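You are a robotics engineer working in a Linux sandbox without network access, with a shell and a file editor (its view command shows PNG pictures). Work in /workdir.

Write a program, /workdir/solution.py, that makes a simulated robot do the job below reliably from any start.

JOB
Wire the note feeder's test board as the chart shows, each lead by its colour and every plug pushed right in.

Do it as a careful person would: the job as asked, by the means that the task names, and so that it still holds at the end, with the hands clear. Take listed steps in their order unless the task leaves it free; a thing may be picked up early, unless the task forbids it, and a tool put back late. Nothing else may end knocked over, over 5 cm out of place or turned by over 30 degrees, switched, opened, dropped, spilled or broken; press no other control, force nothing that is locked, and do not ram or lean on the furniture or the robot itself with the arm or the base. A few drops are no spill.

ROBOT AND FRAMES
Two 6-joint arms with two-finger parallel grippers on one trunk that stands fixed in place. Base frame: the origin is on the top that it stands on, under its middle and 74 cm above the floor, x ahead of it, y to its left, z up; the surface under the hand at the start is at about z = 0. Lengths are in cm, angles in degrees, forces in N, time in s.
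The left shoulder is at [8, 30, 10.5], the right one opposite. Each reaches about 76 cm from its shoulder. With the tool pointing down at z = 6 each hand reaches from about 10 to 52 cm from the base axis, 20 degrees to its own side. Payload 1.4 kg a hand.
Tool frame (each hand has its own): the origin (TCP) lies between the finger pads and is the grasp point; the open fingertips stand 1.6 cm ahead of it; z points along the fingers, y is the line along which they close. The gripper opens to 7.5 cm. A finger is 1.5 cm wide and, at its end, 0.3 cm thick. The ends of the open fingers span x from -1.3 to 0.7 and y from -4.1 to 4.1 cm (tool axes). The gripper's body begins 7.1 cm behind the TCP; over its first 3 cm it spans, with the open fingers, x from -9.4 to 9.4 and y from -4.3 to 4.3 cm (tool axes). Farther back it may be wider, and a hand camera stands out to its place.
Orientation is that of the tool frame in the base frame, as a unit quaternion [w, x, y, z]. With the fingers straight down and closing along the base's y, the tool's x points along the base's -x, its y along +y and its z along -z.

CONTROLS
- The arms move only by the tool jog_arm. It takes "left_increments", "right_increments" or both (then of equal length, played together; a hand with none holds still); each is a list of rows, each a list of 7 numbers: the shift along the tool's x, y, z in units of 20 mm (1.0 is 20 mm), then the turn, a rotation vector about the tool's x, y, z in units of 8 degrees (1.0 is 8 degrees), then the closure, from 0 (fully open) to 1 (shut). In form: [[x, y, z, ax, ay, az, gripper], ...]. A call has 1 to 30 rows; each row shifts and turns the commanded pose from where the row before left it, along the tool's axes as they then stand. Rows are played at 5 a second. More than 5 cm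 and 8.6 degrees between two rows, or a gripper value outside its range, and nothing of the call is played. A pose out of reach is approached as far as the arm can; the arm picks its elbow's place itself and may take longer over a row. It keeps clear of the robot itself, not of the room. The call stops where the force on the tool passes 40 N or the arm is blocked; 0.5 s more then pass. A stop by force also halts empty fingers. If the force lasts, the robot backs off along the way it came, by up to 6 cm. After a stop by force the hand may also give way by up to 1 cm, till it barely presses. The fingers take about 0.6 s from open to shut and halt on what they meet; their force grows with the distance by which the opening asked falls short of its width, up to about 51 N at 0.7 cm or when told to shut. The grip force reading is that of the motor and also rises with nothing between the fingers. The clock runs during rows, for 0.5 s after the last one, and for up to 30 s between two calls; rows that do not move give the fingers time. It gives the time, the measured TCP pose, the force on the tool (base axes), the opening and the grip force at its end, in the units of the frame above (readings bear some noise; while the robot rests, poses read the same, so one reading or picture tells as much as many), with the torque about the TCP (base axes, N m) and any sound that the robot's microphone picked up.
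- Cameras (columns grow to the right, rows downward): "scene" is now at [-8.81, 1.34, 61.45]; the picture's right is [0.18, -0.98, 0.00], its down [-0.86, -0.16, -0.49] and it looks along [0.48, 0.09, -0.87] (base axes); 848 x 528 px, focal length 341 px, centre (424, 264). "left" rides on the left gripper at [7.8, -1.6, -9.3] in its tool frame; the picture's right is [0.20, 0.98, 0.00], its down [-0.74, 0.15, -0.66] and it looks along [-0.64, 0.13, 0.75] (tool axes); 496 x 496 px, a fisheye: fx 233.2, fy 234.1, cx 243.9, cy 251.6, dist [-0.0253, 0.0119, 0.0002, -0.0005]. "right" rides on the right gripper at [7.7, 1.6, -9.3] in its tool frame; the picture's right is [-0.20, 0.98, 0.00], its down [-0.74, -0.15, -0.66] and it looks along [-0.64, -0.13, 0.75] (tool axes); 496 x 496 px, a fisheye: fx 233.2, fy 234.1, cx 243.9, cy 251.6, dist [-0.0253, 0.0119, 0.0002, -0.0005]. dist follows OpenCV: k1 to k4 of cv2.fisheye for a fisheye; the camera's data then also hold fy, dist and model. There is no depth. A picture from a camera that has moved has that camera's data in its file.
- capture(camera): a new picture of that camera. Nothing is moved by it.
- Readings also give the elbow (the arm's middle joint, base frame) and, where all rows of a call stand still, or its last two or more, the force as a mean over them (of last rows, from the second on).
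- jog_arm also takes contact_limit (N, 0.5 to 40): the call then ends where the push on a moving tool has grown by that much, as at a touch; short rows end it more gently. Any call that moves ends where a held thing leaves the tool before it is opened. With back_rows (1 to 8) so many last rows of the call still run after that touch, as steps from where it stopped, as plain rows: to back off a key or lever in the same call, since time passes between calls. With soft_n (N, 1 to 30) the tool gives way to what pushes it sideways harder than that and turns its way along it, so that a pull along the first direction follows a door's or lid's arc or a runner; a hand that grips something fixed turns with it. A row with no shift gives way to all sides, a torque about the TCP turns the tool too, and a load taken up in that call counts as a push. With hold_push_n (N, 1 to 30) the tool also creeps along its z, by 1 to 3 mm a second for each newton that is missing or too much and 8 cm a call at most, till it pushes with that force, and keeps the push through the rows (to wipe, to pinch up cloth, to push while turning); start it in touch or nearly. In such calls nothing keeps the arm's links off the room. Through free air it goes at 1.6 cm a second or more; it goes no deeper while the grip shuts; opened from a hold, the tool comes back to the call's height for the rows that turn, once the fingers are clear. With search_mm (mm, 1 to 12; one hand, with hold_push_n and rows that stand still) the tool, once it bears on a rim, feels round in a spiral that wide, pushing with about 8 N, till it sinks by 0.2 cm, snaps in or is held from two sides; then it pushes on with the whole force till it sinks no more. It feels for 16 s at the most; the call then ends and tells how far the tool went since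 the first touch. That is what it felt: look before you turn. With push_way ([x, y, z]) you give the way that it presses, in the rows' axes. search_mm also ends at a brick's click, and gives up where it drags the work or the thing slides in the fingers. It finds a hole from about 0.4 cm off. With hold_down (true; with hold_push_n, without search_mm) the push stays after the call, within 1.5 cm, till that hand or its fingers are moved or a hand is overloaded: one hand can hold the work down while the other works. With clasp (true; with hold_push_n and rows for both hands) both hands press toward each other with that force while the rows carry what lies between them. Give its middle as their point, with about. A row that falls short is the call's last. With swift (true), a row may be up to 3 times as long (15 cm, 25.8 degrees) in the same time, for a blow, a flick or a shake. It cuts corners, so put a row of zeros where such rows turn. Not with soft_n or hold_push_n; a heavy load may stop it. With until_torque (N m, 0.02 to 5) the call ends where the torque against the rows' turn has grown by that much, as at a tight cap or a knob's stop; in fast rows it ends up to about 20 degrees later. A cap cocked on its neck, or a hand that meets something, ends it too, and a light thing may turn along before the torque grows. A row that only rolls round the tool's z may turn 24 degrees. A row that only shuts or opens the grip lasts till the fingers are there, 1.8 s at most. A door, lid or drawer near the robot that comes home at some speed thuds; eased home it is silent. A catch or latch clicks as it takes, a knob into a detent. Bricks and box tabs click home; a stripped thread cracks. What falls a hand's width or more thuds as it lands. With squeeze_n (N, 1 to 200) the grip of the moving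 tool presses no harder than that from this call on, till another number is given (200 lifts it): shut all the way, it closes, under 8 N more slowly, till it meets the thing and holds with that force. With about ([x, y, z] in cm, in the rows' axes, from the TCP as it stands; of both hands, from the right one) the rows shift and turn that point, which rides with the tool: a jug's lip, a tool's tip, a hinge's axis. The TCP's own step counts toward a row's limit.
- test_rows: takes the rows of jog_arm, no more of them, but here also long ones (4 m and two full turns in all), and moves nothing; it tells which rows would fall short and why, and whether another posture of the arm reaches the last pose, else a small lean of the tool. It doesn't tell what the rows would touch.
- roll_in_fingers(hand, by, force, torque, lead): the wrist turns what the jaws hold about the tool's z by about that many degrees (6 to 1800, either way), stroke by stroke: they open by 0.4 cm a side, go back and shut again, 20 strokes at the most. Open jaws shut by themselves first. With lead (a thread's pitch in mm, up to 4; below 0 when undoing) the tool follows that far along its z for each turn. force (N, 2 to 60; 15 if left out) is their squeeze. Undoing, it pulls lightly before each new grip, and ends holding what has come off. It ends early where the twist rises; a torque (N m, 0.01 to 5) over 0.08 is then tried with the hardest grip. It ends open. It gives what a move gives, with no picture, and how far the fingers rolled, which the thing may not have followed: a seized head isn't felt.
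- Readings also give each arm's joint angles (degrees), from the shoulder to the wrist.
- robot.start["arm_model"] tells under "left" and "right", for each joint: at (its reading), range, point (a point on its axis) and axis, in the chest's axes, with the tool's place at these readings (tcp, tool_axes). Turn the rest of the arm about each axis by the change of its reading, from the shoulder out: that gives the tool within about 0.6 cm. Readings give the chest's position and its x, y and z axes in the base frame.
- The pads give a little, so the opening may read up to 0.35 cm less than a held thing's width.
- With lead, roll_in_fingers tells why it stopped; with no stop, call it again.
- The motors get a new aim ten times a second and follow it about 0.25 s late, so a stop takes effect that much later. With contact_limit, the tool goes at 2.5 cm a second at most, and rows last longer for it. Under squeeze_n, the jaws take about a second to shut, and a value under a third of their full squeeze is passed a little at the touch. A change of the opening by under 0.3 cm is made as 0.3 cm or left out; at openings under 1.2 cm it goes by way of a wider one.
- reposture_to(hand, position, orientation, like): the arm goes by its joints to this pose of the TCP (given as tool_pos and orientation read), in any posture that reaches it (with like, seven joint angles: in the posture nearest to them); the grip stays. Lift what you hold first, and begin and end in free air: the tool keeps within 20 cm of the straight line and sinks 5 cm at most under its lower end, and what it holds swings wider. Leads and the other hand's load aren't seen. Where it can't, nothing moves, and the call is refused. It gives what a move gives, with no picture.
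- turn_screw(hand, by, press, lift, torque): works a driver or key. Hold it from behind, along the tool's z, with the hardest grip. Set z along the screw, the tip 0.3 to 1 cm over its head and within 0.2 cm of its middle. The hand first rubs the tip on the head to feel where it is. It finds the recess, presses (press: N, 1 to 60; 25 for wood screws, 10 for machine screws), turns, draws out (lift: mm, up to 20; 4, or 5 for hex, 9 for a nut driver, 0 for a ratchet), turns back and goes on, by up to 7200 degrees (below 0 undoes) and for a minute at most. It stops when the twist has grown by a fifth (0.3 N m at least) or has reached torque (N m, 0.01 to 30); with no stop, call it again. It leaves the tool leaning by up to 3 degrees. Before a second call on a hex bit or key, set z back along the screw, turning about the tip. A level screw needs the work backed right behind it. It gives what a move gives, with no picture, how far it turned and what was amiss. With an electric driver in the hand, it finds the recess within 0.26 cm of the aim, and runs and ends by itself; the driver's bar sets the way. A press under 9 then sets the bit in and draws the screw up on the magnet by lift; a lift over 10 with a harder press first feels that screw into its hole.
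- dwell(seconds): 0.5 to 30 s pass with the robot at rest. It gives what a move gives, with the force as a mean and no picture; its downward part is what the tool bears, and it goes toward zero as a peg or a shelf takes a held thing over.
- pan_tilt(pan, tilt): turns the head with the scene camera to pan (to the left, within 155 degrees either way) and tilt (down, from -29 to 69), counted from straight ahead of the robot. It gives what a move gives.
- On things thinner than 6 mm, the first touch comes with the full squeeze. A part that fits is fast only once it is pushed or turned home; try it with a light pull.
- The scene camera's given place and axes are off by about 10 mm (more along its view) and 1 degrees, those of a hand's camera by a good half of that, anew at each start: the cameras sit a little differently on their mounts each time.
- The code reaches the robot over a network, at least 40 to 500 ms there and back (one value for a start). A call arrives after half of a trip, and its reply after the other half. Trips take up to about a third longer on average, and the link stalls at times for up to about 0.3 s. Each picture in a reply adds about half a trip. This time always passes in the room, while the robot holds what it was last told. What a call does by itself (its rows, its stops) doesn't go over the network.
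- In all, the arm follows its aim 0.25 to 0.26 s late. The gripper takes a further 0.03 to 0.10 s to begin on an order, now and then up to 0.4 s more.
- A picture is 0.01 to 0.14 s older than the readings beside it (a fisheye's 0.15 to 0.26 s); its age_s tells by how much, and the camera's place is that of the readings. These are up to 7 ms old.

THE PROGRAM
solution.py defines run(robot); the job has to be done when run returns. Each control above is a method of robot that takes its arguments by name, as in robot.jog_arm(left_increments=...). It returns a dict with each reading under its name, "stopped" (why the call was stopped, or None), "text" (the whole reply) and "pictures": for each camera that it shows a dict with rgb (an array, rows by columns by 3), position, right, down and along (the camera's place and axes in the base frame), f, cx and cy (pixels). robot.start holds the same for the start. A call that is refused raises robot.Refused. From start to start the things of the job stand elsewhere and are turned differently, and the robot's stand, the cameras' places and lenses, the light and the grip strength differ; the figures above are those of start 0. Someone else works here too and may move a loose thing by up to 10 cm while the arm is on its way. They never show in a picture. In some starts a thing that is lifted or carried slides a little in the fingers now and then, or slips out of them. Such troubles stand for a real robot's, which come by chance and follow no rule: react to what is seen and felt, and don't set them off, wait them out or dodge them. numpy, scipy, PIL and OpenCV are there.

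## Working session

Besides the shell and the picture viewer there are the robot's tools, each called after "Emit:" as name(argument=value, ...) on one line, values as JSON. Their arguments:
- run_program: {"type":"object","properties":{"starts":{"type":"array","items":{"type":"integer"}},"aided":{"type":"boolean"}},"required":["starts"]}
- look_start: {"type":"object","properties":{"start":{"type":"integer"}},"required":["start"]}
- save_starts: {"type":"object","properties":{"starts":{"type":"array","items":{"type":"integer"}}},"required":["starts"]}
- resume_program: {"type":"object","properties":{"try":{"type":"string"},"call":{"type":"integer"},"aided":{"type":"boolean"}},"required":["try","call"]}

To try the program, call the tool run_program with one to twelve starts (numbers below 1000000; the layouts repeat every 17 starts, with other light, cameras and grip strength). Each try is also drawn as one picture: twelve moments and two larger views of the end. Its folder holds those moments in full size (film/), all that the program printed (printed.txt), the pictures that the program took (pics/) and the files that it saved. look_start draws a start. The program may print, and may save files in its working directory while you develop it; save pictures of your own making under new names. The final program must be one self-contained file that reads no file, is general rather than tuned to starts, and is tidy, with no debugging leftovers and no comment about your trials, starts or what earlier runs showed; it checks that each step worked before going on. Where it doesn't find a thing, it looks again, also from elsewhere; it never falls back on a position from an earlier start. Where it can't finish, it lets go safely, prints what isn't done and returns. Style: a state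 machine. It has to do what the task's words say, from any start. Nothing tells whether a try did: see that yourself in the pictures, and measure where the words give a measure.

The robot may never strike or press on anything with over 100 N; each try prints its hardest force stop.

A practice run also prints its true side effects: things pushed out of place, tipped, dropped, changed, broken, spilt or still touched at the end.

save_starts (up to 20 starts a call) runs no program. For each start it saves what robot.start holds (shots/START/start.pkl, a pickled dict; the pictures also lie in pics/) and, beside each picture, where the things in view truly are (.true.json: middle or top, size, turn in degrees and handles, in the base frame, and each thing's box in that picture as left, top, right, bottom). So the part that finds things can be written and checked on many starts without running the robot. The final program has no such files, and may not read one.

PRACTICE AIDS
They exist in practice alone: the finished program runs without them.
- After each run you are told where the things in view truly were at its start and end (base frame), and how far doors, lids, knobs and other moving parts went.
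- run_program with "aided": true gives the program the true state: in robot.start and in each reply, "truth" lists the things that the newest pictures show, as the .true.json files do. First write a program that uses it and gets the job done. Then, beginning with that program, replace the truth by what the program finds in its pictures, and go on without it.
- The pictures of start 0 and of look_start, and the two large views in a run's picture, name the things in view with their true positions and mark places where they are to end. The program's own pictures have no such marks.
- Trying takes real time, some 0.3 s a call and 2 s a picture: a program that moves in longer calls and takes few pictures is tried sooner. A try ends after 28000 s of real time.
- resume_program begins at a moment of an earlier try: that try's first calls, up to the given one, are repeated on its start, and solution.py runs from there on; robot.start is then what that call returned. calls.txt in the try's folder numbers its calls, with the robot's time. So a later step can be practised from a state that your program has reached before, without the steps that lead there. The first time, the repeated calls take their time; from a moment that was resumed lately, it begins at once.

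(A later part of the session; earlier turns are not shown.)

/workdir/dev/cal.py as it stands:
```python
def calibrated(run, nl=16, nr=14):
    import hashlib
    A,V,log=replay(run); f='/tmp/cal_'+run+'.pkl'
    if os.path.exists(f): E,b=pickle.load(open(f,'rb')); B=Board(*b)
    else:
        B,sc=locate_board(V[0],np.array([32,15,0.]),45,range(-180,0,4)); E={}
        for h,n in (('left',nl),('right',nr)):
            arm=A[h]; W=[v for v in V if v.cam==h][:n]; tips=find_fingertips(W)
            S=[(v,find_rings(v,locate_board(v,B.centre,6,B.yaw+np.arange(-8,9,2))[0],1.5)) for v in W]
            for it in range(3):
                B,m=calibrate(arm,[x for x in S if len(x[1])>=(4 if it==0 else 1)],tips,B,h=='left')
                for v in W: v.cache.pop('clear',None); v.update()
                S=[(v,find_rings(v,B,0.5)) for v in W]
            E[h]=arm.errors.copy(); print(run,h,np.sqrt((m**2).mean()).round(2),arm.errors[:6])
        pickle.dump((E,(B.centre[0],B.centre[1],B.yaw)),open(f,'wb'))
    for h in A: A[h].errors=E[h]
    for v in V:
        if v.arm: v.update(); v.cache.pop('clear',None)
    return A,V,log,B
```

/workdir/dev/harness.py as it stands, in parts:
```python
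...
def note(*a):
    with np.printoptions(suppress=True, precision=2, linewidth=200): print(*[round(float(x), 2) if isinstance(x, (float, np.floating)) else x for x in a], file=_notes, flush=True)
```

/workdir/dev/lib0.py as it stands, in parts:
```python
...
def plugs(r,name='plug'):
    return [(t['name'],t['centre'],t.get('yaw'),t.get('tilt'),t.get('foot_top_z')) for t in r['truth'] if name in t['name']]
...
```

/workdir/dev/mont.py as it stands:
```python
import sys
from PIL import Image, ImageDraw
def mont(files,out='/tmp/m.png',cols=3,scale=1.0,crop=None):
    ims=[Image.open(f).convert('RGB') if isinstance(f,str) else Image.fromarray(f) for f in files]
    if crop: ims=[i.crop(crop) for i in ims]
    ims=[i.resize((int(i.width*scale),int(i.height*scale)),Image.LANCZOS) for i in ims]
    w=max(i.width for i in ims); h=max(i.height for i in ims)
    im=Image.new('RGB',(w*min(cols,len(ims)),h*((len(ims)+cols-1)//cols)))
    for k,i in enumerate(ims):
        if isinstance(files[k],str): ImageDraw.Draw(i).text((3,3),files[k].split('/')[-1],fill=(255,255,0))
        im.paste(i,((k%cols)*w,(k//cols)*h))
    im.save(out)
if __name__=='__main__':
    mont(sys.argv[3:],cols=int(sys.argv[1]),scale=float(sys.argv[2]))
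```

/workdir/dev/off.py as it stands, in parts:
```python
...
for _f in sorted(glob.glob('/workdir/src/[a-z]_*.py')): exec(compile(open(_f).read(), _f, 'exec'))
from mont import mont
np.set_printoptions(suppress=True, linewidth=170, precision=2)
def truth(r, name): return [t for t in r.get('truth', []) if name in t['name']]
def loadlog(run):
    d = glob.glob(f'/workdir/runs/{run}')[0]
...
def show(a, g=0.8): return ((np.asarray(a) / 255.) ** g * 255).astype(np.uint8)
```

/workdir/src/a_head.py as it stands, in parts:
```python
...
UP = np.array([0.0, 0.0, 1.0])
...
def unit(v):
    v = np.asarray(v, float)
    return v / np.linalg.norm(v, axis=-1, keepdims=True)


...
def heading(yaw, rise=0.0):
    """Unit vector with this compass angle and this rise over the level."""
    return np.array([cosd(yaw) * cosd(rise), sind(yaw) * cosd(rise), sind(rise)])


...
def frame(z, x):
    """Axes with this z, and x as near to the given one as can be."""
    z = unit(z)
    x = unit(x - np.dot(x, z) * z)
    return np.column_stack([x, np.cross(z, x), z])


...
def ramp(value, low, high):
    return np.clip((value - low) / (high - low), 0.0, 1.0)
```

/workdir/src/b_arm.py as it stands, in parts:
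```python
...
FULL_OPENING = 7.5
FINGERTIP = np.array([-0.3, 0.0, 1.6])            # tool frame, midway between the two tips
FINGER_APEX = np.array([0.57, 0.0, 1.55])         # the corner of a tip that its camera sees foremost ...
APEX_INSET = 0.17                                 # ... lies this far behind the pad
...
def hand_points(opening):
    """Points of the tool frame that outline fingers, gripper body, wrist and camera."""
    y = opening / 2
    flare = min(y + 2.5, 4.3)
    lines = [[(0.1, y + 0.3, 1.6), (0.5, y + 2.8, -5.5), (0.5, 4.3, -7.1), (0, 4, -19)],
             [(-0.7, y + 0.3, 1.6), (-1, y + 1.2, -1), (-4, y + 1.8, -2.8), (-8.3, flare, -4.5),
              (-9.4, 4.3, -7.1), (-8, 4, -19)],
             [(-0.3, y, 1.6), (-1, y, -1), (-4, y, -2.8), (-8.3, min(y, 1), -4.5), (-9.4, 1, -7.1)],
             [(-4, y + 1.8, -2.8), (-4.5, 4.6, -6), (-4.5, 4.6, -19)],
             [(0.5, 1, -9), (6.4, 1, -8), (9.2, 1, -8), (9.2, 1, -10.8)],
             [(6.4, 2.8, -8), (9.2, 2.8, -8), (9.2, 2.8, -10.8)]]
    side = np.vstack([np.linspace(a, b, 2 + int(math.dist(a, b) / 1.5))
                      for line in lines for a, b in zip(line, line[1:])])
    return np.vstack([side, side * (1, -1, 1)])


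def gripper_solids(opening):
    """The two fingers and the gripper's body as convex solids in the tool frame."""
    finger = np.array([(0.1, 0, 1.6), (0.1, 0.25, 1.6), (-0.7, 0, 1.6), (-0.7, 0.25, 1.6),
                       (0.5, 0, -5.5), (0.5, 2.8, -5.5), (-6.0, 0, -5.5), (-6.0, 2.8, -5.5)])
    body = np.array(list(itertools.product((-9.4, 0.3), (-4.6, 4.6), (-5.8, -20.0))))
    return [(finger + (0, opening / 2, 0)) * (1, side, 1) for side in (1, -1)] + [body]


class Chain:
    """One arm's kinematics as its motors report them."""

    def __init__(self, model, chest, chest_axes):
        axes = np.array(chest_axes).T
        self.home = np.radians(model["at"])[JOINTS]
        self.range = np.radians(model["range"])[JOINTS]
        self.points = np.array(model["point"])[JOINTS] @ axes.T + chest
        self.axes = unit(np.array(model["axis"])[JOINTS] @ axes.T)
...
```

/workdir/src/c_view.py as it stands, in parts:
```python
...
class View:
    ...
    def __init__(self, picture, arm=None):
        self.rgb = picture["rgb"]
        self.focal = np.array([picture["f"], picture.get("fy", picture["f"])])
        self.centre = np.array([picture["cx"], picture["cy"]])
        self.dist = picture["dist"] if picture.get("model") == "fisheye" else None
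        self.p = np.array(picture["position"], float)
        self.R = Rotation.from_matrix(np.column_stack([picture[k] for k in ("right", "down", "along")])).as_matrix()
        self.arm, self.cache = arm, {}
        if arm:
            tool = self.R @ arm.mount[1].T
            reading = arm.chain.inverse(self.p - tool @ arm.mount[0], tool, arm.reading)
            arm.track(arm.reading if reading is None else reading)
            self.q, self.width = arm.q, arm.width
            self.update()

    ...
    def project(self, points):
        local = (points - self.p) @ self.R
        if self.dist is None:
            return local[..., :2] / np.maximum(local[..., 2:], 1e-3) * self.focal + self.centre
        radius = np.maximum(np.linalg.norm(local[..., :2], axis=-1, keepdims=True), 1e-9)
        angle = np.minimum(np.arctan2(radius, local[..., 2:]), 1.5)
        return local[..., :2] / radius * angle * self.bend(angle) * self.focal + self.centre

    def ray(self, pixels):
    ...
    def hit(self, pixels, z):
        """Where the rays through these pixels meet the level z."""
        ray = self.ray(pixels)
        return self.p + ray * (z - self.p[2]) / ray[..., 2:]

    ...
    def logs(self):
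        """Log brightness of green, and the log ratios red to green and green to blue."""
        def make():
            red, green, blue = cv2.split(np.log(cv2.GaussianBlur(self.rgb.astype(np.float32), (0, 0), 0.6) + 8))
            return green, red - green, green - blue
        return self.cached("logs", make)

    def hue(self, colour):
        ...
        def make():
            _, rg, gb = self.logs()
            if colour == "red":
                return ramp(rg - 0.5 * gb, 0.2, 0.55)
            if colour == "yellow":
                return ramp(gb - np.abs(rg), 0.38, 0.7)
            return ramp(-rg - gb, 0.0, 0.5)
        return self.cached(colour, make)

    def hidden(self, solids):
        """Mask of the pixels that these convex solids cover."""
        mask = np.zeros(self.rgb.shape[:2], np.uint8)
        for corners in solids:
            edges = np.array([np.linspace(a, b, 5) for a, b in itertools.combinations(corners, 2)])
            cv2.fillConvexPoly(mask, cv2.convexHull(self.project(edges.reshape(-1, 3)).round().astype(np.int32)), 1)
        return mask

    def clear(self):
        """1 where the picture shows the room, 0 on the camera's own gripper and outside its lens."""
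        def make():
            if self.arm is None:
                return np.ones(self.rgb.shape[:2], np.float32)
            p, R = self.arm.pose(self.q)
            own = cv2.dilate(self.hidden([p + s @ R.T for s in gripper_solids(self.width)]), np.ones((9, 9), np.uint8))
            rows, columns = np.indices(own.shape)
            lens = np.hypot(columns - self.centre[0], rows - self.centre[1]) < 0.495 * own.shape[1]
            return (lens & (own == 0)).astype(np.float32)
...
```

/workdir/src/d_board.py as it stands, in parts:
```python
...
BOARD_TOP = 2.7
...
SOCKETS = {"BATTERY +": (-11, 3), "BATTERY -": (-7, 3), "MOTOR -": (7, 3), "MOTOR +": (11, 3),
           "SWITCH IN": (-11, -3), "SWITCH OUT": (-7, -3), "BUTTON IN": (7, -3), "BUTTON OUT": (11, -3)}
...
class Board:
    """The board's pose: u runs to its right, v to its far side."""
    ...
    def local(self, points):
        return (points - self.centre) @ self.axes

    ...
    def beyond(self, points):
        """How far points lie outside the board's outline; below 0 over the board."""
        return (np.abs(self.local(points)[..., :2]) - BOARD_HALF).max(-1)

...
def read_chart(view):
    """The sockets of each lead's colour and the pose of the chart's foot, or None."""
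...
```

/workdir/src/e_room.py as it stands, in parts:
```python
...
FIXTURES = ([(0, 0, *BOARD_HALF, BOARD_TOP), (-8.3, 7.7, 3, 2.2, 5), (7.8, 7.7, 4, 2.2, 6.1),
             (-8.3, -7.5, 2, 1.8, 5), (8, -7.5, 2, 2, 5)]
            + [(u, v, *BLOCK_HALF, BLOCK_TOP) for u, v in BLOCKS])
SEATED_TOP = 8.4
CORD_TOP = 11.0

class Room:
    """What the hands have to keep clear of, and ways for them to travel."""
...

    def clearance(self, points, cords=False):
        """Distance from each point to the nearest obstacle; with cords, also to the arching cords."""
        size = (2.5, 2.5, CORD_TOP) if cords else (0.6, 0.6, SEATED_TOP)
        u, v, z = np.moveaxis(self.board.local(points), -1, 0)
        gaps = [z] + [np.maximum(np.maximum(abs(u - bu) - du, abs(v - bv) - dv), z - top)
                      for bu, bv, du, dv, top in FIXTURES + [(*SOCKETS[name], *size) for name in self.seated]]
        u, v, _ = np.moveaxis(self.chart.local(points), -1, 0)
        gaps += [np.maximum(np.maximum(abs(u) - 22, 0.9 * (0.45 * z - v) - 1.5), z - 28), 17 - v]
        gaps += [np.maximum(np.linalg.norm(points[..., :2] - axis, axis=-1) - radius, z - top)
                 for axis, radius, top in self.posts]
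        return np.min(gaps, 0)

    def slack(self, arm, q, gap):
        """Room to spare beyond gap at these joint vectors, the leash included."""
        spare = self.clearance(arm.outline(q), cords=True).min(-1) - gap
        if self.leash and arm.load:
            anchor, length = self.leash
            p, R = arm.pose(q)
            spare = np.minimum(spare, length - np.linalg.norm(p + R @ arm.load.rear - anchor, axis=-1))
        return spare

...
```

View /tmp/m.png

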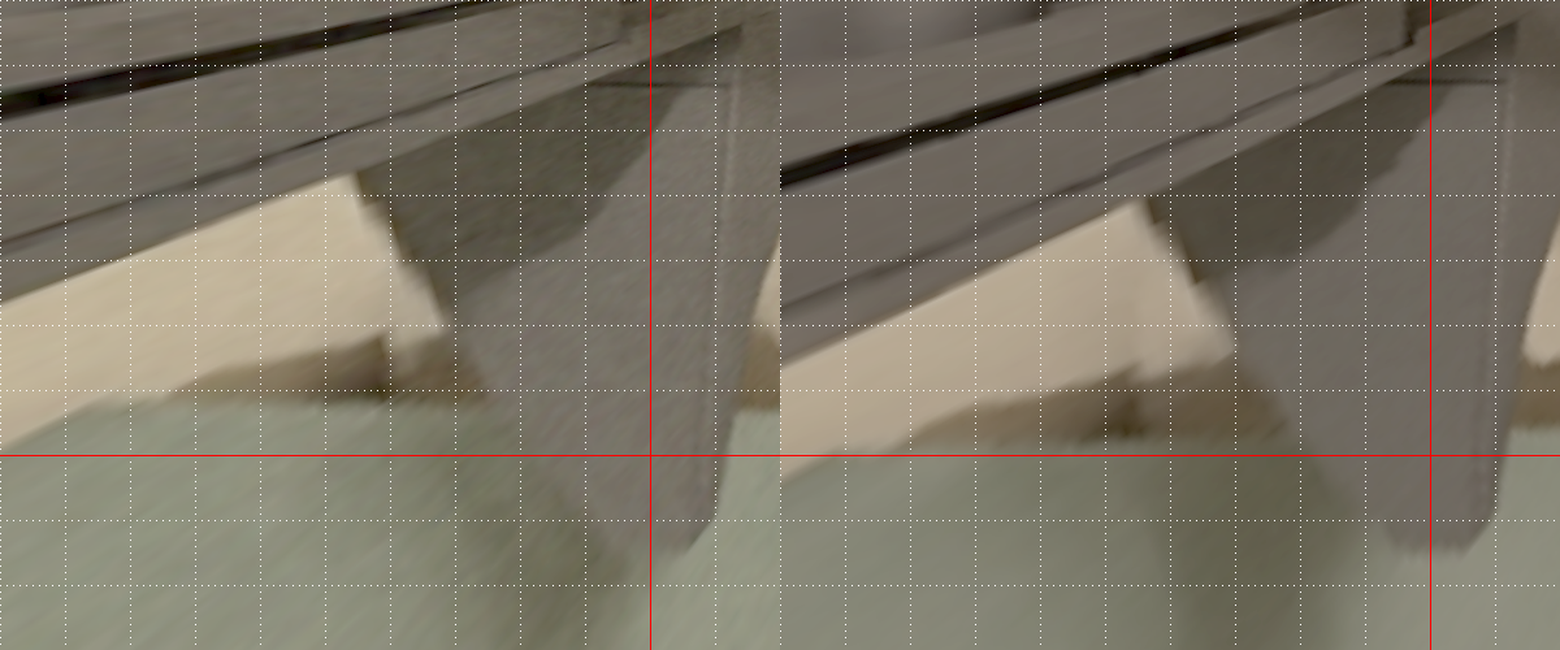

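```bash
cd /workdir; python3 - <<'E'
s=open('src/b_arm.py').read()
old=s[s.index('    lines = [[(0.1, y'):s.index('    side = np.vstack')]
new='''    lines = [[(0.6, y + 0.3, 1.6), (1, y + 0.9, -1.8), (1.3, y + 2.8, -5.5), (0.5, 4.3, -7.1), (0, 4, -19)],
             [(-0.6, y + 0.3, 1.6), (-4, y + 1.5, -2.8), (-8.3, flare, -4.5), (-9.4, 4.3, -7.1), (-8, 4, -19)],
             [(0, y, 1.6), (-4, y, -2.8), (-8.3, min(y, 1), -4.5), (-9.4, 1, -7.1)],
             [(-4, y + 1.5, -2.8), (-4.5, 4.6, -6), (-4.5, 4.6, -19)],
             [(0.5, 1, -9), (6.4, 1, -8), (9.2, 1, -8), (9.2, 1, -10.8)],
             [(6.4, 2.8, -8), (9.2, 2.8, -8), (9.2, 2.8, -10.8)]]
'''
s=s.replace(old,new)
old=s[s.index('def gripper_solids'):s.index('class Chain')]
new='''def box(xs, ys, zs):
    return np.array(list(itertools.product(xs, ys, zs)), float)


def gripper_solids(opening):
    """The two fingers and the gripper's body as convex solids in the tool frame."""
    tip, waist, root = box((-0.55, 0.6), (0, 0.3), [1.55]), box((-3, 0.9), (0, 1.0), [-1.8]), box((-6, 1.2), (0, 2.8), [-5.6])
    return [(np.vstack(part) + (0, opening / 2, 0)) * (1, side, 1) for part in ((tip, waist), (waist, root))
            for side in (1, -1)] + [box((-9.4, 1.0), (-4.6, 4.6), (-5.6, -20))]


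'''
s=s.replace(old,new)
s=s.replace("FINGERTIP = np.array([-0.3, 0.0, 1.6])            # tool frame, midway between the two tips\n","")
open('src/b_arm.py','w').write(s)
s=open('src/c_view.py').read()
s=s.replace("np.ones((9, 9), np.uint8))","np.ones((3, 3), np.uint8))")
s=s.replace('''            _, rg, gb = self.logs()
            if colour == "red":''','''            level, rg, gb = self.logs()
            if colour == "red":''')
s=s.replace('''            return ramp(-rg - gb, 0.0, 0.5)
''','''            if colour == "blue":
                return ramp(-rg - gb, 0.0, 0.5)
            purple = cv2.GaussianBlur(rg - gb, (0, 0), 0.7)
            return ramp(purple, -0.23, -0.08) * ramp(level, 4.85, 4.4) * ramp(np.abs(rg - 0.08), 0.3, 0.18)
''')
open('src/c_view.py','w').write(s)
E
cat > src/f_plug.py <<'E'
# ------------------------------------------------------------------------------------- plugs

# Along a plug's axis, counted from the middle of its body toward the pin.
PLUG_TIP, PLUG_FACE, PLUG_SHOULDER, PLUG_REAR = 2.65, 1.25, -1.25, -2.35
PLUG_RADIUS = 0.6
CORD_LENGTH = 28.5

# Points of the silhouette: place on the axis, offset across, offset on the rim, outward way (across, along).
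SILHOUETTE = np.array([(s, side * across, rim, side * (way == 0), way) for side in (1, -1) for s, across, rim, way in
                       [(s, PLUG_RADIUS, 0, 0) for s in np.linspace(-1.05, 1.05, 7)]
                       + [(-1.55, 0.41, 0, 0), (-1.85, 0.36, 0, 0), (-2.15, 0.31, 0, 0), (-2.6, 0.18, 0, 0)]
                       + [(PLUG_FACE, a, math.sqrt(PLUG_RADIUS ** 2 - a ** 2), 1) for a in (0.28, 0.36, 0.44)]])


class Plug:
    """What is known of a plug's pose: middle of the body, way of the pin, and their covariance."""

    def __init__(self, centre, axis, shift=0.0, swing=0.0):
        self.centre, self.axis, self.doubt = np.array(centre, float), unit(axis), np.zeros((6, 6))
        self.loosen(shift, swing)

    def at(self, place):
        return self.centre + place * self.axis

    @property
    def tip(self):
        return self.at(PLUG_TIP)

    @property
    def rear(self):
        return self.at(PLUG_REAR)

    def loosen(self, shift, swing, way=None):
        """Allow for a further shift (along way, if given) and a further swing in degrees."""
        self.doubt[:3, :3] += shift ** 2 * (np.eye(3) if way is None else np.outer(way, way))
        self.doubt[3:, 3:] += math.radians(swing) ** 2 * (np.eye(3) - np.outer(self.axis, self.axis))
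        return self

    def out_of(self, p, R):
        """This pose, given in the frame p, R, as seen from outside it."""
        plug, both = Plug(p + R @ self.centre, R @ self.axis), np.kron(np.eye(2), R)
        plug.doubt = both @ self.doubt @ both.T
        return plug

    def into(self, p, R):
        return self.out_of(-R.T @ p, R.T)

    def copy(self):
        return self.out_of(np.zeros(3), np.eye(3))

    def learn(self, place, way, point, error):
        """Take in that this place of the axis lies level with point, measured along way."""
        row = np.r_[way, place * way]
        gain = self.doubt @ row / (row @ self.doubt @ row + error ** 2)
        change = gain * (way @ (point - self.at(place)))
        self.centre, self.axis = self.centre + change[:3], unit(self.axis + change[3:])
        self.doubt = self.doubt - np.outer(gain, row @ self.doubt)
        return self

    def between_pads(self, p, R, places, error=0.03):
        """Take in that these places of the axis lie midway between the pads of a tool."""
        for place in places:
            self.learn(place, R[:, 1], p, error)
        return self


def silhouette_scores(view, colour, poses, visible):
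    """For each pose, how well the colour's edges follow the outline, and the share of it in view."""
    centres, axes = poses[:, None, :3], unit(poses[:, None, 3:])
    sight = unit(centres - view.p)
    across = unit(np.cross(axes, sight))
    along = np.cross(sight, across)
    rim = np.cross(axes, across)
    rim *= np.sign((rim * along).sum(-1, keepdims=True))
    s, a, r, out_across, out_along = SILHOUETTE.T[..., None]
    points = centres + s * axes + a * across + r * rim
    pixels = view.project(points)
    outward = unit(view.project(points + 0.05 * (out_across * across + out_along * along)) - pixels)

    def read(image, offset):
        where = np.float32(pixels + offset * outward)
        return cv2.remap(image, where[..., 0], where[..., 1], cv2.INTER_LINEAR)

    hue, seen = view.hue(colour), read(visible, -1.5) * read(visible, 1.5)
    step = (read(hue, -1.2) - read(hue, 1.2) + read(hue, -3.0) - read(hue, 3.0)) / 2
    return ((step - 0.25) * seen).mean(1), seen.mean(1)


def match_plug(view, colour, guess, visible):
    """The pose near guess whose outline fits the picture best, and how well it does, from 0 to 1."""
    random = np.random.default_rng(0)
    start = np.r_[guess.centre, guess.axis]
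    prior = guess.doubt + 1e-6 * np.eye(6)
    mean, spread, penalty = start, 1.5 * prior, np.linalg.inv(prior) / 150
    for count in [1500] + [300] * 9:
        poses = random.multivariate_normal(mean, spread, count, method="eigh")
        scores = silhouette_scores(view, colour, poses, visible)[0] - ((poses - start) @ penalty * (poses - start)).sum(1)
        best = poses[np.argsort(scores)[-30:]]
        mean, spread = best[-15:].mean(0), 0.75 * np.cov(best.T) + 0.25 * spread * (count < 1000)
    (score,), (share,) = silhouette_scores(view, colour, mean[None], visible)
    return Plug(mean[:3], mean[3:]), (score / share + 0.25 if share > 0.2 else 0.0)


def observe(view, colour, belief, visible=None):
    """The belief improved by this picture, or None if the plug is not seen there."""
    visible = view.clear() if visible is None else visible
    seen, quality = match_plug(view, colour, belief.copy().loosen(0.08, 3), visible)
    if quality < 0.45:
        return None
    belief = belief.copy()
    for place, error_along in ((PLUG_FACE, 0.06), (PLUG_SHOULDER, 0.25)):
        sight = unit(seen.at(place) - view.p)
        across = unit(np.cross(seen.axis, sight))
        belief.learn(place, across, view.p, 0.05).learn(place, np.cross(sight, across), view.p, error_along)
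    belief.quality = quality
    return belief


def spot_plugs(view, colour, room):
    """The loose plugs of this colour that lie in view, the plainest first."""
    board = room.board
    lookalikes = [fixture for fixture, tint in zip(FIXTURES[1:], FIXTURE_COLOURS) if colour in tint]
    lookalikes += [(*SOCKETS[name], 0.7, 0.7, SEATED_TOP) for name, tint in room.seated.items() if tint == colour]
    visible = view.clear() * (1 - view.hidden([board.centre + box((u - du, u + du), (v - dv, v + dv), (BOARD_TOP, top)) @ board.axes.T
                                               for u, v, du, dv, top in lookalikes]))
    hue = view.hue(colour) * visible
    thick = cv2.GaussianBlur(hue, (0, 0), 2.5) - 0.7 * cv2.GaussianBlur(hue, (0, 0), 10)
    rows, columns = np.nonzero((thick > 0.3) & (thick == ndimage.maximum_filter(thick, 13)))
    found = []
    for i in np.argsort(-thick[rows, columns])[:14]:
        pixel = columns[i], rows[i]
        centre, sight = view.hit(pixel, BOARD_TOP + PLUG_RADIUS), view.ray(pixel)
        if board.beyond(centre) > 0:
            centre = view.hit(pixel, PLUG_RADIUS)
        if sight[2] > -0.5 or room.fixed_clearance(centre) < 0:
            continue
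        poses = np.array([[*(centre + shift * heading(yaw)), *heading(yaw)]
                          for yaw in range(0, 360, 8) for shift in np.arange(-0.8, 0.9, 0.2)])
        pose = poses[silhouette_scores(view, colour, poses, visible)[0].argmax()]
        guess = Plug(pose[:3], pose[3:], 0.3, 12).learn(0.0, UP, centre, 0.2)
        plug = observe(view, colour, guess, visible)
        if plug and all(math.dist(plug.centre, other.centre) > 1.0 for other in found):
            found.append(plug)
    return sorted(found, key=lambda plug: -plug.quality)


E
python3 - <<'E'
s=open('/workdir/src/e_room.py').read()
old=s[s.index('    def clearance('):s.index('    def slack(')]
new='''    def fixed_clearance(self, points):
        """Distance from each point to the chart, the wall behind it and the robot's posts."""
        u, v, z = np.moveaxis(self.chart.local(points), -1, 0)
        gaps = [np.maximum(np.maximum(abs(u) - 22, 0.9 * (0.45 * z - v) - 1.5), z - 28), 17 - v]
        gaps += [np.maximum(np.linalg.norm(points[..., :2] - axis, axis=-1) - radius, z - top)
                 for axis, radius, top in self.posts]
        return np.min(gaps, 0)

    def clearance(self, points, cords=False):
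        """Distance from each point to the nearest obstacle; with cords, also to the arching cords."""
        size = (2.5, 2.5, CORD_TOP) if cords else (0.6, 0.6, SEATED_TOP)
        u, v, z = np.moveaxis(self.board.local(points), -1, 0)
        gaps = [np.maximum(np.maximum(abs(u - bu) - du, abs(v - bv) - dv), z - top)
                for bu, bv, du, dv, top in FIXTURES + [(*SOCKETS[name], *size) for name in self.seated]]
        return np.min([z, self.fixed_clearance(points), *gaps], 0)

'''
s=s.replace(old,new)
s=s.replace("SEATED_TOP = 8.4\n",'FIXTURE_COLOURS = [("blue", "black"), ("yellow", "black"), ("red", "black"), ("black",)]\nSEATED_TOP = 8.4\n')
open('/workdir/src/e_room.py','w').write(s)
E
cd dev; cat >> off.py <<'E'
def draw(v, plugs, size=110, zoom=4, g=0.7, centre=None, img=None):
    c = v.project(plugs[0].centre if centre is None else centre).round().astype(int); h = size // 2
    src = show(v.rgb, g) if img is None else np.repeat(np.uint8(img * 255)[..., None], 3, 2)
    pad = cv2.copyMakeBorder(src, 300, 300, 300, 300, cv2.BORDER_CONSTANT); c = np.clip(c, -200, 700)
    im = cv2.resize(pad[c[1] + 300 - h:c[1] + 300 + h, c[0] + 300 - h:c[0] + 300 + h], None, fx=zoom, fy=zoom, interpolation=cv2.INTER_CUBIC)
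    for P, col in zip(plugs, [(0, 255, 0), (255, 0, 255), (0, 255, 255), (255, 255, 255)] * 3):
        sight = unit(P.centre - v.p); ac = unit(np.cross(P.axis, sight)); al = np.cross(sight, ac); rim = np.cross(P.axis, ac); rim *= np.sign(rim @ al)
        pts = [P.centre + s * P.axis + a * ac + r * rim for s, a, r, _, _ in SILHOUETTE] + [P.tip]
        for x in (v.project(np.array(pts)) - c + h + 0.5) * zoom - 0.5: cv2.circle(im, tuple(x.round().astype(int)), 1, col, -1)
    return np.ascontiguousarray(np.rot90(im, 2))
E
cat > t10.py <<'E'
exec(open('/workdir/dev/off.py').read()); exec(open('/workdir/dev/cal.py').read())
import time
ims=[]
for s in (0,2,5,8):
    A,V,log,B=calibrated(f'019_start{s}'); room=Room(B,read_chart(V[0])[1],A.values())
    bd=truth(log[0][2],'board')[0]; TB=Board(*bd['centre'][:2],bd['yaw'])
    W=[v for v in V if v.cam=='left'][16:]+[v for v in V if v.cam=='right'][14:]
    cols=['red','yellow','blue','black']; k=-1
    for v in W:
        if v.width>3.5:
            k+=1; col=cols[k]; t=time.time(); F=spot_plugs(v,col,room); T=truth(V[0].__dict__,col+' plug') or truth(log[0][2],col+' plug'); tt=np.array(T[0]['centre'])
            print(s,col,[(round(float(f.quality),2)) for f in F],round(time.time()-t,1),end=' ')
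            P=min(F,key=lambda f:np.linalg.norm(f.centre-tt)) if F else None
            if P is None: print(); continue
            P.loosen(1.5,0,unit(P.centre-v.p)); print('\n    ',B.local(P.at(.15))-TB.local(tt),P.axis)
            if col in('black','yellow'): ims.append(draw(v,[P],70,4))
        elif P:
            Q=observe(v,col,P.copy().loosen(.15,2))
            if Q is None: print('    lost'); continue
            P=Q; print('    ',B.local(P.at(.15))-TB.local(tt),P.axis,round(P.quality,2),np.sqrt(np.diag(P.doubt)))
            if col in('black','yellow'): ims.append(draw(v,[P],70,4))
mont(ims,cols=6)
E
python3 t10.py
```

```text
0 red [0.92, 0.87, 0.57, 0.47, 0.47, 0.47, 0.47] 0.7 
     [ 0.04  0.13 -0.  ] [0.96 0.29 0.  ]
     [ 0.03  0.13 -0.06] [0.96 0.29 0.03] 0.94 [0.18 0.06 0.34 0.01 0.02 0.15]
     [ 0.01  0.12 -0.05] [0.96 0.29 0.04] 0.94 [0.22 0.07 0.32 0.01 0.02 0.12]
0 yellow [0.81, 0.78, 0.62, 0.59, 0.56] 0.3 
     [0.12 0.13 0.  ] [ 1.   -0.06  0.01]
     [-0.01  0.11  0.06] [ 1.   -0.01  0.09] 0.86 [0.15 0.04 0.29 0.   0.03 0.15]
     [-0.02  0.08 -0.01] [1.   0.01 0.09] 0.85 [0.19 0.04 0.28 0.   0.02 0.12]
0 blue [0.92, 0.91, 0.66, 0.55] 0.5 
     [ 0.03 -0.38 -0.  ] [ 0.2   0.98 -0.  ]
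     [ 0.05 -0.33  0.14] [0.2  0.98 0.03] 0.94 [0.06 0.15 0.23 0.03 0.01 0.12]
     [ 0.08 -0.36  0.03] [0.19 0.98 0.04] 0.85 [0.08 0.2  0.21 0.03 0.01 0.1 ]
0 black [0.55, 0.55, 0.53, 0.53] 0.5 
     [-0.08  0.01  0.  ] [0.82 0.58 0.01]
     [-0.05  0.04  0.22] [0.83 0.55 0.11] 0.64 [0.14 0.05 0.27 0.02 0.02 0.12]
     [0.01 0.04 0.18] [0.83 0.54 0.11] 0.52 [0.18 0.06 0.27 0.02 0.03 0.1 ]
2 red [0.95, 0.93, 0.52, 0.47, 0.46] 0.6 
     [ 0.11 -0.   -0.  ] [ 0.99 -0.11 -0.  ]
     [ 0.05 -0.02 -0.03] [ 0.99 -0.11  0.04] 0.94 [0.15 0.04 0.33 0.   0.02 0.16]
     [ 0.06 -0.04 -0.06] [ 0.99 -0.11  0.07] 0.96 [0.19 0.04 0.32 0.   0.02 0.13]
2 yellow [0.84, 0.67, 0.59, 0.47] 0.6 
     [ 0.03 -0.02 -0.  ] [ 1.    0.07 -0.  ]
     [ 0.03 -0.04  0.04] [0.99 0.06 0.09] 0.83 [0.15 0.04 0.33 0.   0.02 0.16]
     [ 0.07 -0.04  0.03] [0.99 0.04 0.1 ] 0.87 [0.19 0.04 0.32 0.   0.02 0.13]
2 blue [0.9, 0.89, 0.59, 0.55, 0.46, 0.45] 0.7 
     [ 0.04 -0.12 -0.  ] [ 0.47  0.88 -0.  ]
2 black [0.73, 0.62] 0.6 
     [-0.12 -0.22 -0.01] [ 0.97  0.24 -0.02]
     [ 0.06 -0.26  0.29] [ 0.97  0.22 -0.02] 0.73 [0.16 0.04 0.32 0.01 0.02 0.12]
     [ 0.06 -0.24  0.3 ] [ 0.98  0.22 -0.02] 0.73 [0.2  0.04 0.32 0.01 0.03 0.1 ]
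5 red [0.91, 0.85, 0.64, 0.58, 0.46, 0.45] 0.3 
     [-0.03  0.1  -0.  ] [ 0.97 -0.25 -0.  ]
     [-0.06  0.1  -0.07] [ 0.97 -0.25  0.02] 0.96 [0.15 0.05 0.35 0.01 0.02 0.15]
     [-0.05  0.12 -0.01] [ 0.97 -0.24  0.03] 0.97 [0.18 0.06 0.34 0.01 0.02 0.13]
5 yellow [0.88, 0.74, 0.59, 0.51] 0.3 
     [0.01 0.02 0.  ] [ 1.   -0.03 -0.  ]
     [0.03 0.02 0.  ] [ 1.   -0.03  0.06] 0.79 [0.13 0.03 0.33 0.   0.02 0.17]
     [ 0.04  0.   -0.02] [ 0.99 -0.03  0.1 ] 0.83 [0.17 0.04 0.32 0.   0.02 0.14]
5 blue [0.95, 0.92, 0.61, 0.5] 0.3 
     [-0.13 -0.12 -0.  ] [-0.2   0.98 -0.  ]
     [-0.14 -0.07 -0.18] [-0.2   0.98 -0.01] 0.94 [0.04 0.16 0.39 0.02 0.01 0.16]
     [-0.13 -0.02 -0.2 ] [-0.2   0.98  0.  ] 0.86 [0.04 0.2  0.38 0.02 0.01 0.14]
5 black [0.59, 0.58, 0.51, 0.5, 0.47, 0.46] 0.5 
     [-0.01  0.3  -0.  ] [ 0.82 -0.57  0.  ]
     [-0.01  0.3  -0.02] [ 0.82 -0.57 -0.01] 0.67 [0.09 0.11 0.27 0.02 0.02 0.13]
     [ 0.    0.27 -0.03] [ 0.83 -0.57  0.  ] 0.7 [0.11 0.14 0.27 0.02 0.03 0.11]
8 red [0.97, 0.91] 0.4 
     [-0.03  0.09  0.  ] [ 1.    0.01 -0.  ]
     [-0.05  0.08 -0.04] [1.   0.02 0.03] 0.94 [0.14 0.04 0.33 0.   0.02 0.17]
     [-0.    0.07 -0.07] [1.   0.02 0.05] 0.96 [0.18 0.04 0.32 0.   0.02 0.14]
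8 yellow [0.85, 0.74, 0.67, 0.49] 0.4 
     [-0.05  0.12  0.  ] [1.   0.09 0.  ]
     [ 0.    0.1  -0.11] [0.99 0.1  0.09] 0.87 [0.15 0.04 0.35 0.   0.02 0.17]
     [-0.01  0.1  -0.1 ] [0.99 0.12 0.12] 0.86 [0.19 0.05 0.34 0.   0.02 0.14]
8 blue [0.88, 0.87, 0.58, 0.58] 0.5 
     [ 0.   -0.26 -0.  ] [-0.31  0.95 -0.  ]
8 black [0.62, 0.61, 0.55, 0.5] 0.6 
     [-0.31 -0.03 -0.  ] [ 0.91 -0.41 -0.01]
     [-0.33 -0.02 -0.03] [ 0.91 -0.41  0.01] 0.63 [0.14 0.1  0.26 0.01 0.02 0.12]
     [-0.35 -0.02 -0.04] [ 0.91 -0.41  0.02] 0.63 [0.17 0.13 0.25 0.01 0.03 0.1 ]
```

View /tmp/m.png

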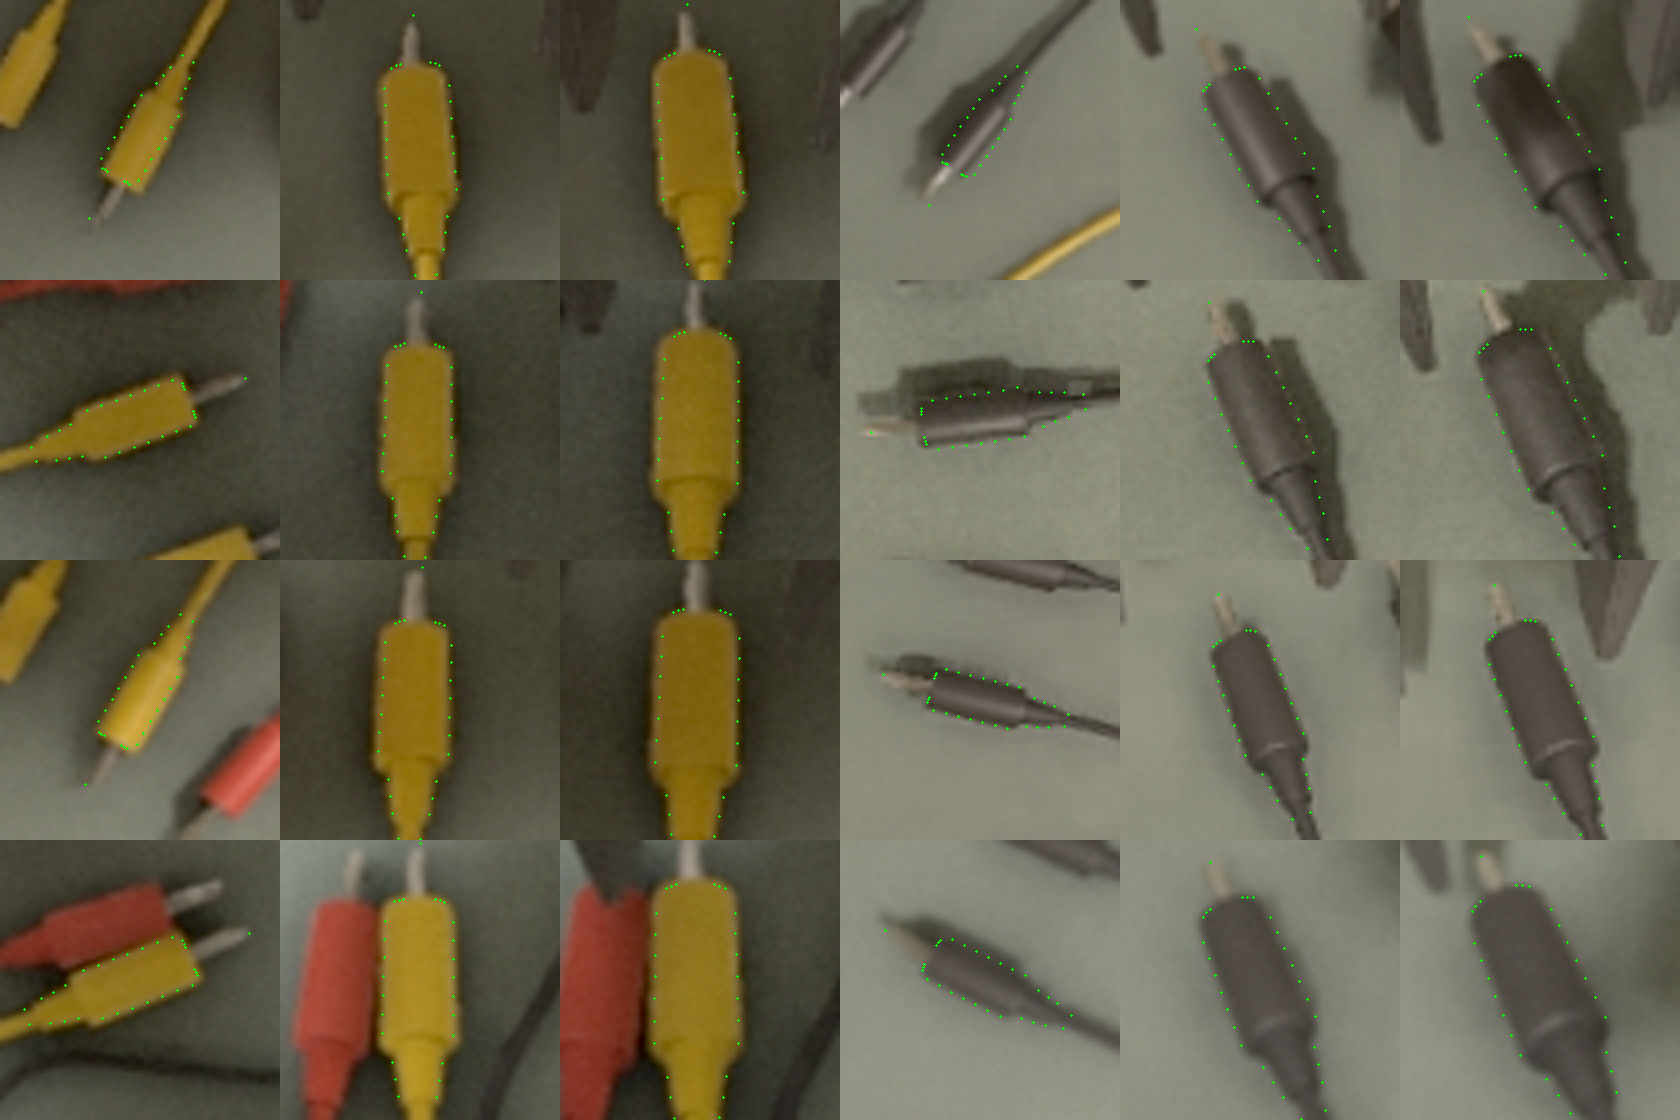

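```bash
cd /workdir; python3 - <<'E'
s=open('src/f_plug.py').read()
old=s[s.index('def silhouette_scores'):s.index('def spot_plugs')]
new='''def silhouette(view, colour, poses, visible):
    """For each pose and each point of its outline: the colour inside, the colour outside, and if it is in view."""
    centres, axes = poses[:, None, :3], unit(poses[:, None, 3:])
    sight = unit(centres - view.p)
    across = unit(np.cross(axes, sight))
    along = np.cross(sight, across)
    rim = np.cross(axes, across)
    rim *= np.sign((rim * along).sum(-1, keepdims=True))
    s, a, r, out_across, out_along = SILHOUETTE.T[..., None]
    points = centres + s * axes + a * across + r * rim
    pixels = view.project(points)
    outward = unit(view.project(points + 0.05 * (out_across * across + out_along * along)) - pixels)

    def read(image, *offsets):
        where = np.float32([pixels + offset * outward for offset in offsets])
        return np.mean([cv2.remap(image, w[..., 0], w[..., 1], cv2.INTER_LINEAR) for w in where], 0)

    hue = view.hue(colour)
    return read(hue, -1.2, -3.0), read(hue, 1.2, 3.0), read(visible, -1.5) * read(visible, 1.5)


def outline_scores(view, colour, poses, visible):
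    inside, outside, seen = silhouette(view, colour, poses, visible)
    return ((inside - outside - 0.2) * seen).mean(1)


def match_plug(view, colour, guess, visible):
    """The pose near guess whose outline fits the picture best, and how well it does, from 0 to 1."""
    random = np.random.default_rng(0)
    start = np.r_[guess.centre, guess.axis]
    prior = guess.doubt + 1e-6 * np.eye(6)
    mean, spread, penalty = start, 1.5 * prior, np.linalg.inv(prior) / 150
    for count in [1500] + [300] * 9:
        poses = random.multivariate_normal(mean, spread, count, method="eigh")
        scores = outline_scores(view, colour, poses, visible) - ((poses - start) @ penalty * (poses - start)).sum(1)
        best = poses[np.argsort(scores)[-30:]]
        mean, spread = best[-15:].mean(0), 0.75 * np.cov(best.T) + 0.25 * spread * (count < 1000)
    (inside,), (outside,), (seen,) = silhouette(view, colour, mean[None], visible)
    if seen.mean() < 0.15:
        return guess, 0.0
    halves = [seen * (SILHOUETTE[:, 1] * side > 0.25) for side in (1, -1)]
    filled = min(inside @ half / half.sum() for half in halves if half.sum() >= min(2.0, seen.sum() / 3))
    return Plug(mean[:3], mean[3:]), filled * (inside - outside) @ seen / seen.sum()


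def observe(view, colour, belief, visible=None):
    """The belief improved by this picture, or None if the plug is not seen there."""
    visible = view.clear() if visible is None else visible
    seen, quality = match_plug(view, colour, belief.copy().loosen(0.08, 3), visible)
    note("    observe", view.tag, colour, quality, seen.centre - belief.centre, np.degrees(np.cross(belief.axis, seen.axis)))  #D
    keep_fit(view, belief, seen, visible, colour)  #D
    if quality < 0.27:
        return None
    belief = belief.copy()
    for place, error_along in ((PLUG_FACE, 0.06), (PLUG_SHOULDER, 0.25)):
        sight = unit(seen.at(place) - view.p)
        across = unit(np.cross(seen.axis, sight))
        belief.learn(place, across, view.p, 0.05).learn(place, np.cross(sight, across), view.p, error_along)
    belief.quality = quality
    return belief


'''
s=s.replace(old,new)
s=s.replace("poses[silhouette_scores(view, colour, poses, visible)[0].argmax()]","poses[outline_scores(view, colour, poses, visible).argmax()]")
s=s.replace("        self.loosen(shift, swing)\n","        self.quality = 0.0                        # how plainly its last picture showed it\n        self.loosen(shift, swing)\n")
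open('src/f_plug.py','w').write(s)
s=open('src/c_view.py').read()
s=s.replace("return ramp(gb - np.abs(rg), 0.38, 0.7)","return ramp(gb - np.abs(rg), 0.38, 1.1)")
s=s.replace("return ramp(rg - 0.5 * gb, 0.2, 0.55)","return ramp(rg - 0.5 * gb, 0.15, 0.75)")
s=s.replace("return ramp(-rg - gb, 0.0, 0.5)","return ramp(-rg - gb, -0.1, 0.6)")
s=s.replace("        self.arm, self.cache = arm, {}\n","        self.arm, self.cache = arm, {}\n        self.tag = picture.get('tag')  #D\n")
open('src/c_view.py','w').write(s)
s=open('dev/off.py').read()
s=s.replace("from mont import mont\n","from mont import mont\ndef note(*a): pass\ndef keep_fit(*a): pass\n")
open('dev/off.py','w').write(s)
E
cd dev; python3 t10.py | grep -v '^ '
```

```text
0 red [0.89, 0.86] 0.7 
0 yellow [0.6, 0.6] 0.2 
0 blue [0.7, 0.7] 0.5 
0 black [0.54, 0.5, 0.49, 0.48, 0.47, 0.38, 0.37] 0.4 
2 red [0.89, 0.88] 0.5 
2 yellow [0.58, 0.53] 0.3 
2 blue [0.78, 0.77, 0.29] 0.7 
2 black [0.61, 0.47] 0.6 
5 red [0.86, 0.84] 0.3 
5 yellow [0.63, 0.49] 0.2 
5 blue [0.8, 0.75] 0.3 
5 black [0.57, 0.56, 0.44, 0.4, 0.38, 0.35] 0.6 
8 red [0.87, 0.87] 0.4 
8 yellow [0.63, 0.61] 0.2 
8 blue [0.78, 0.73] 0.5 
8 black [0.59, 0.57] 0.7 
```

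```bash
cd /workdir/dev; cat > t11.py <<'E'
exec(open('/workdir/dev/off.py').read()); exec(open('/workdir/dev/cal.py').read())
ims=[]
for s in (0,5):
    A,V,log,B=calibrated(f'019_start{s}'); room=Room(B,read_chart(V[0])[1],A.values())
    v=[v for v in V if v.cam=='right'][14]; F=spot_plugs(v,'black',room); print([(f.centre.round(),round(float(f.quality),2)) for f in F])
    ims+=[draw(v,F,496,1,centre=v.p+v.R[:,2]),draw(v,F,496,1,centre=v.p+v.R[:,2],img=v.hue('black'))]
mont(ims,cols=4,scale=0.9)
E
python3 t11.py
```

```text
[(array([ -9., -36.,   1.]), 0.54), (array([-15.,   4.,   1.]), 0.5), (array([ 26., -13.,   1.]), 0.49), (array([ -3., -31.,   1.]), 0.48), (array([ 28., -16.,   1.]), 0.47), (array([-6.,  7.,  1.]), 0.38), (array([  9., -21.,   1.]), 0.37)]
[(array([ 31., -10.,   1.]), 0.57), (array([ 29., -14.,   1.]), 0.56), (array([  3., -38.,   1.]), 0.44), (array([  9., -21.,   1.]), 0.4), (array([  4., -21.,   1.]), 0.38), (array([ -5., -31.,   0.]), 0.35)]
```

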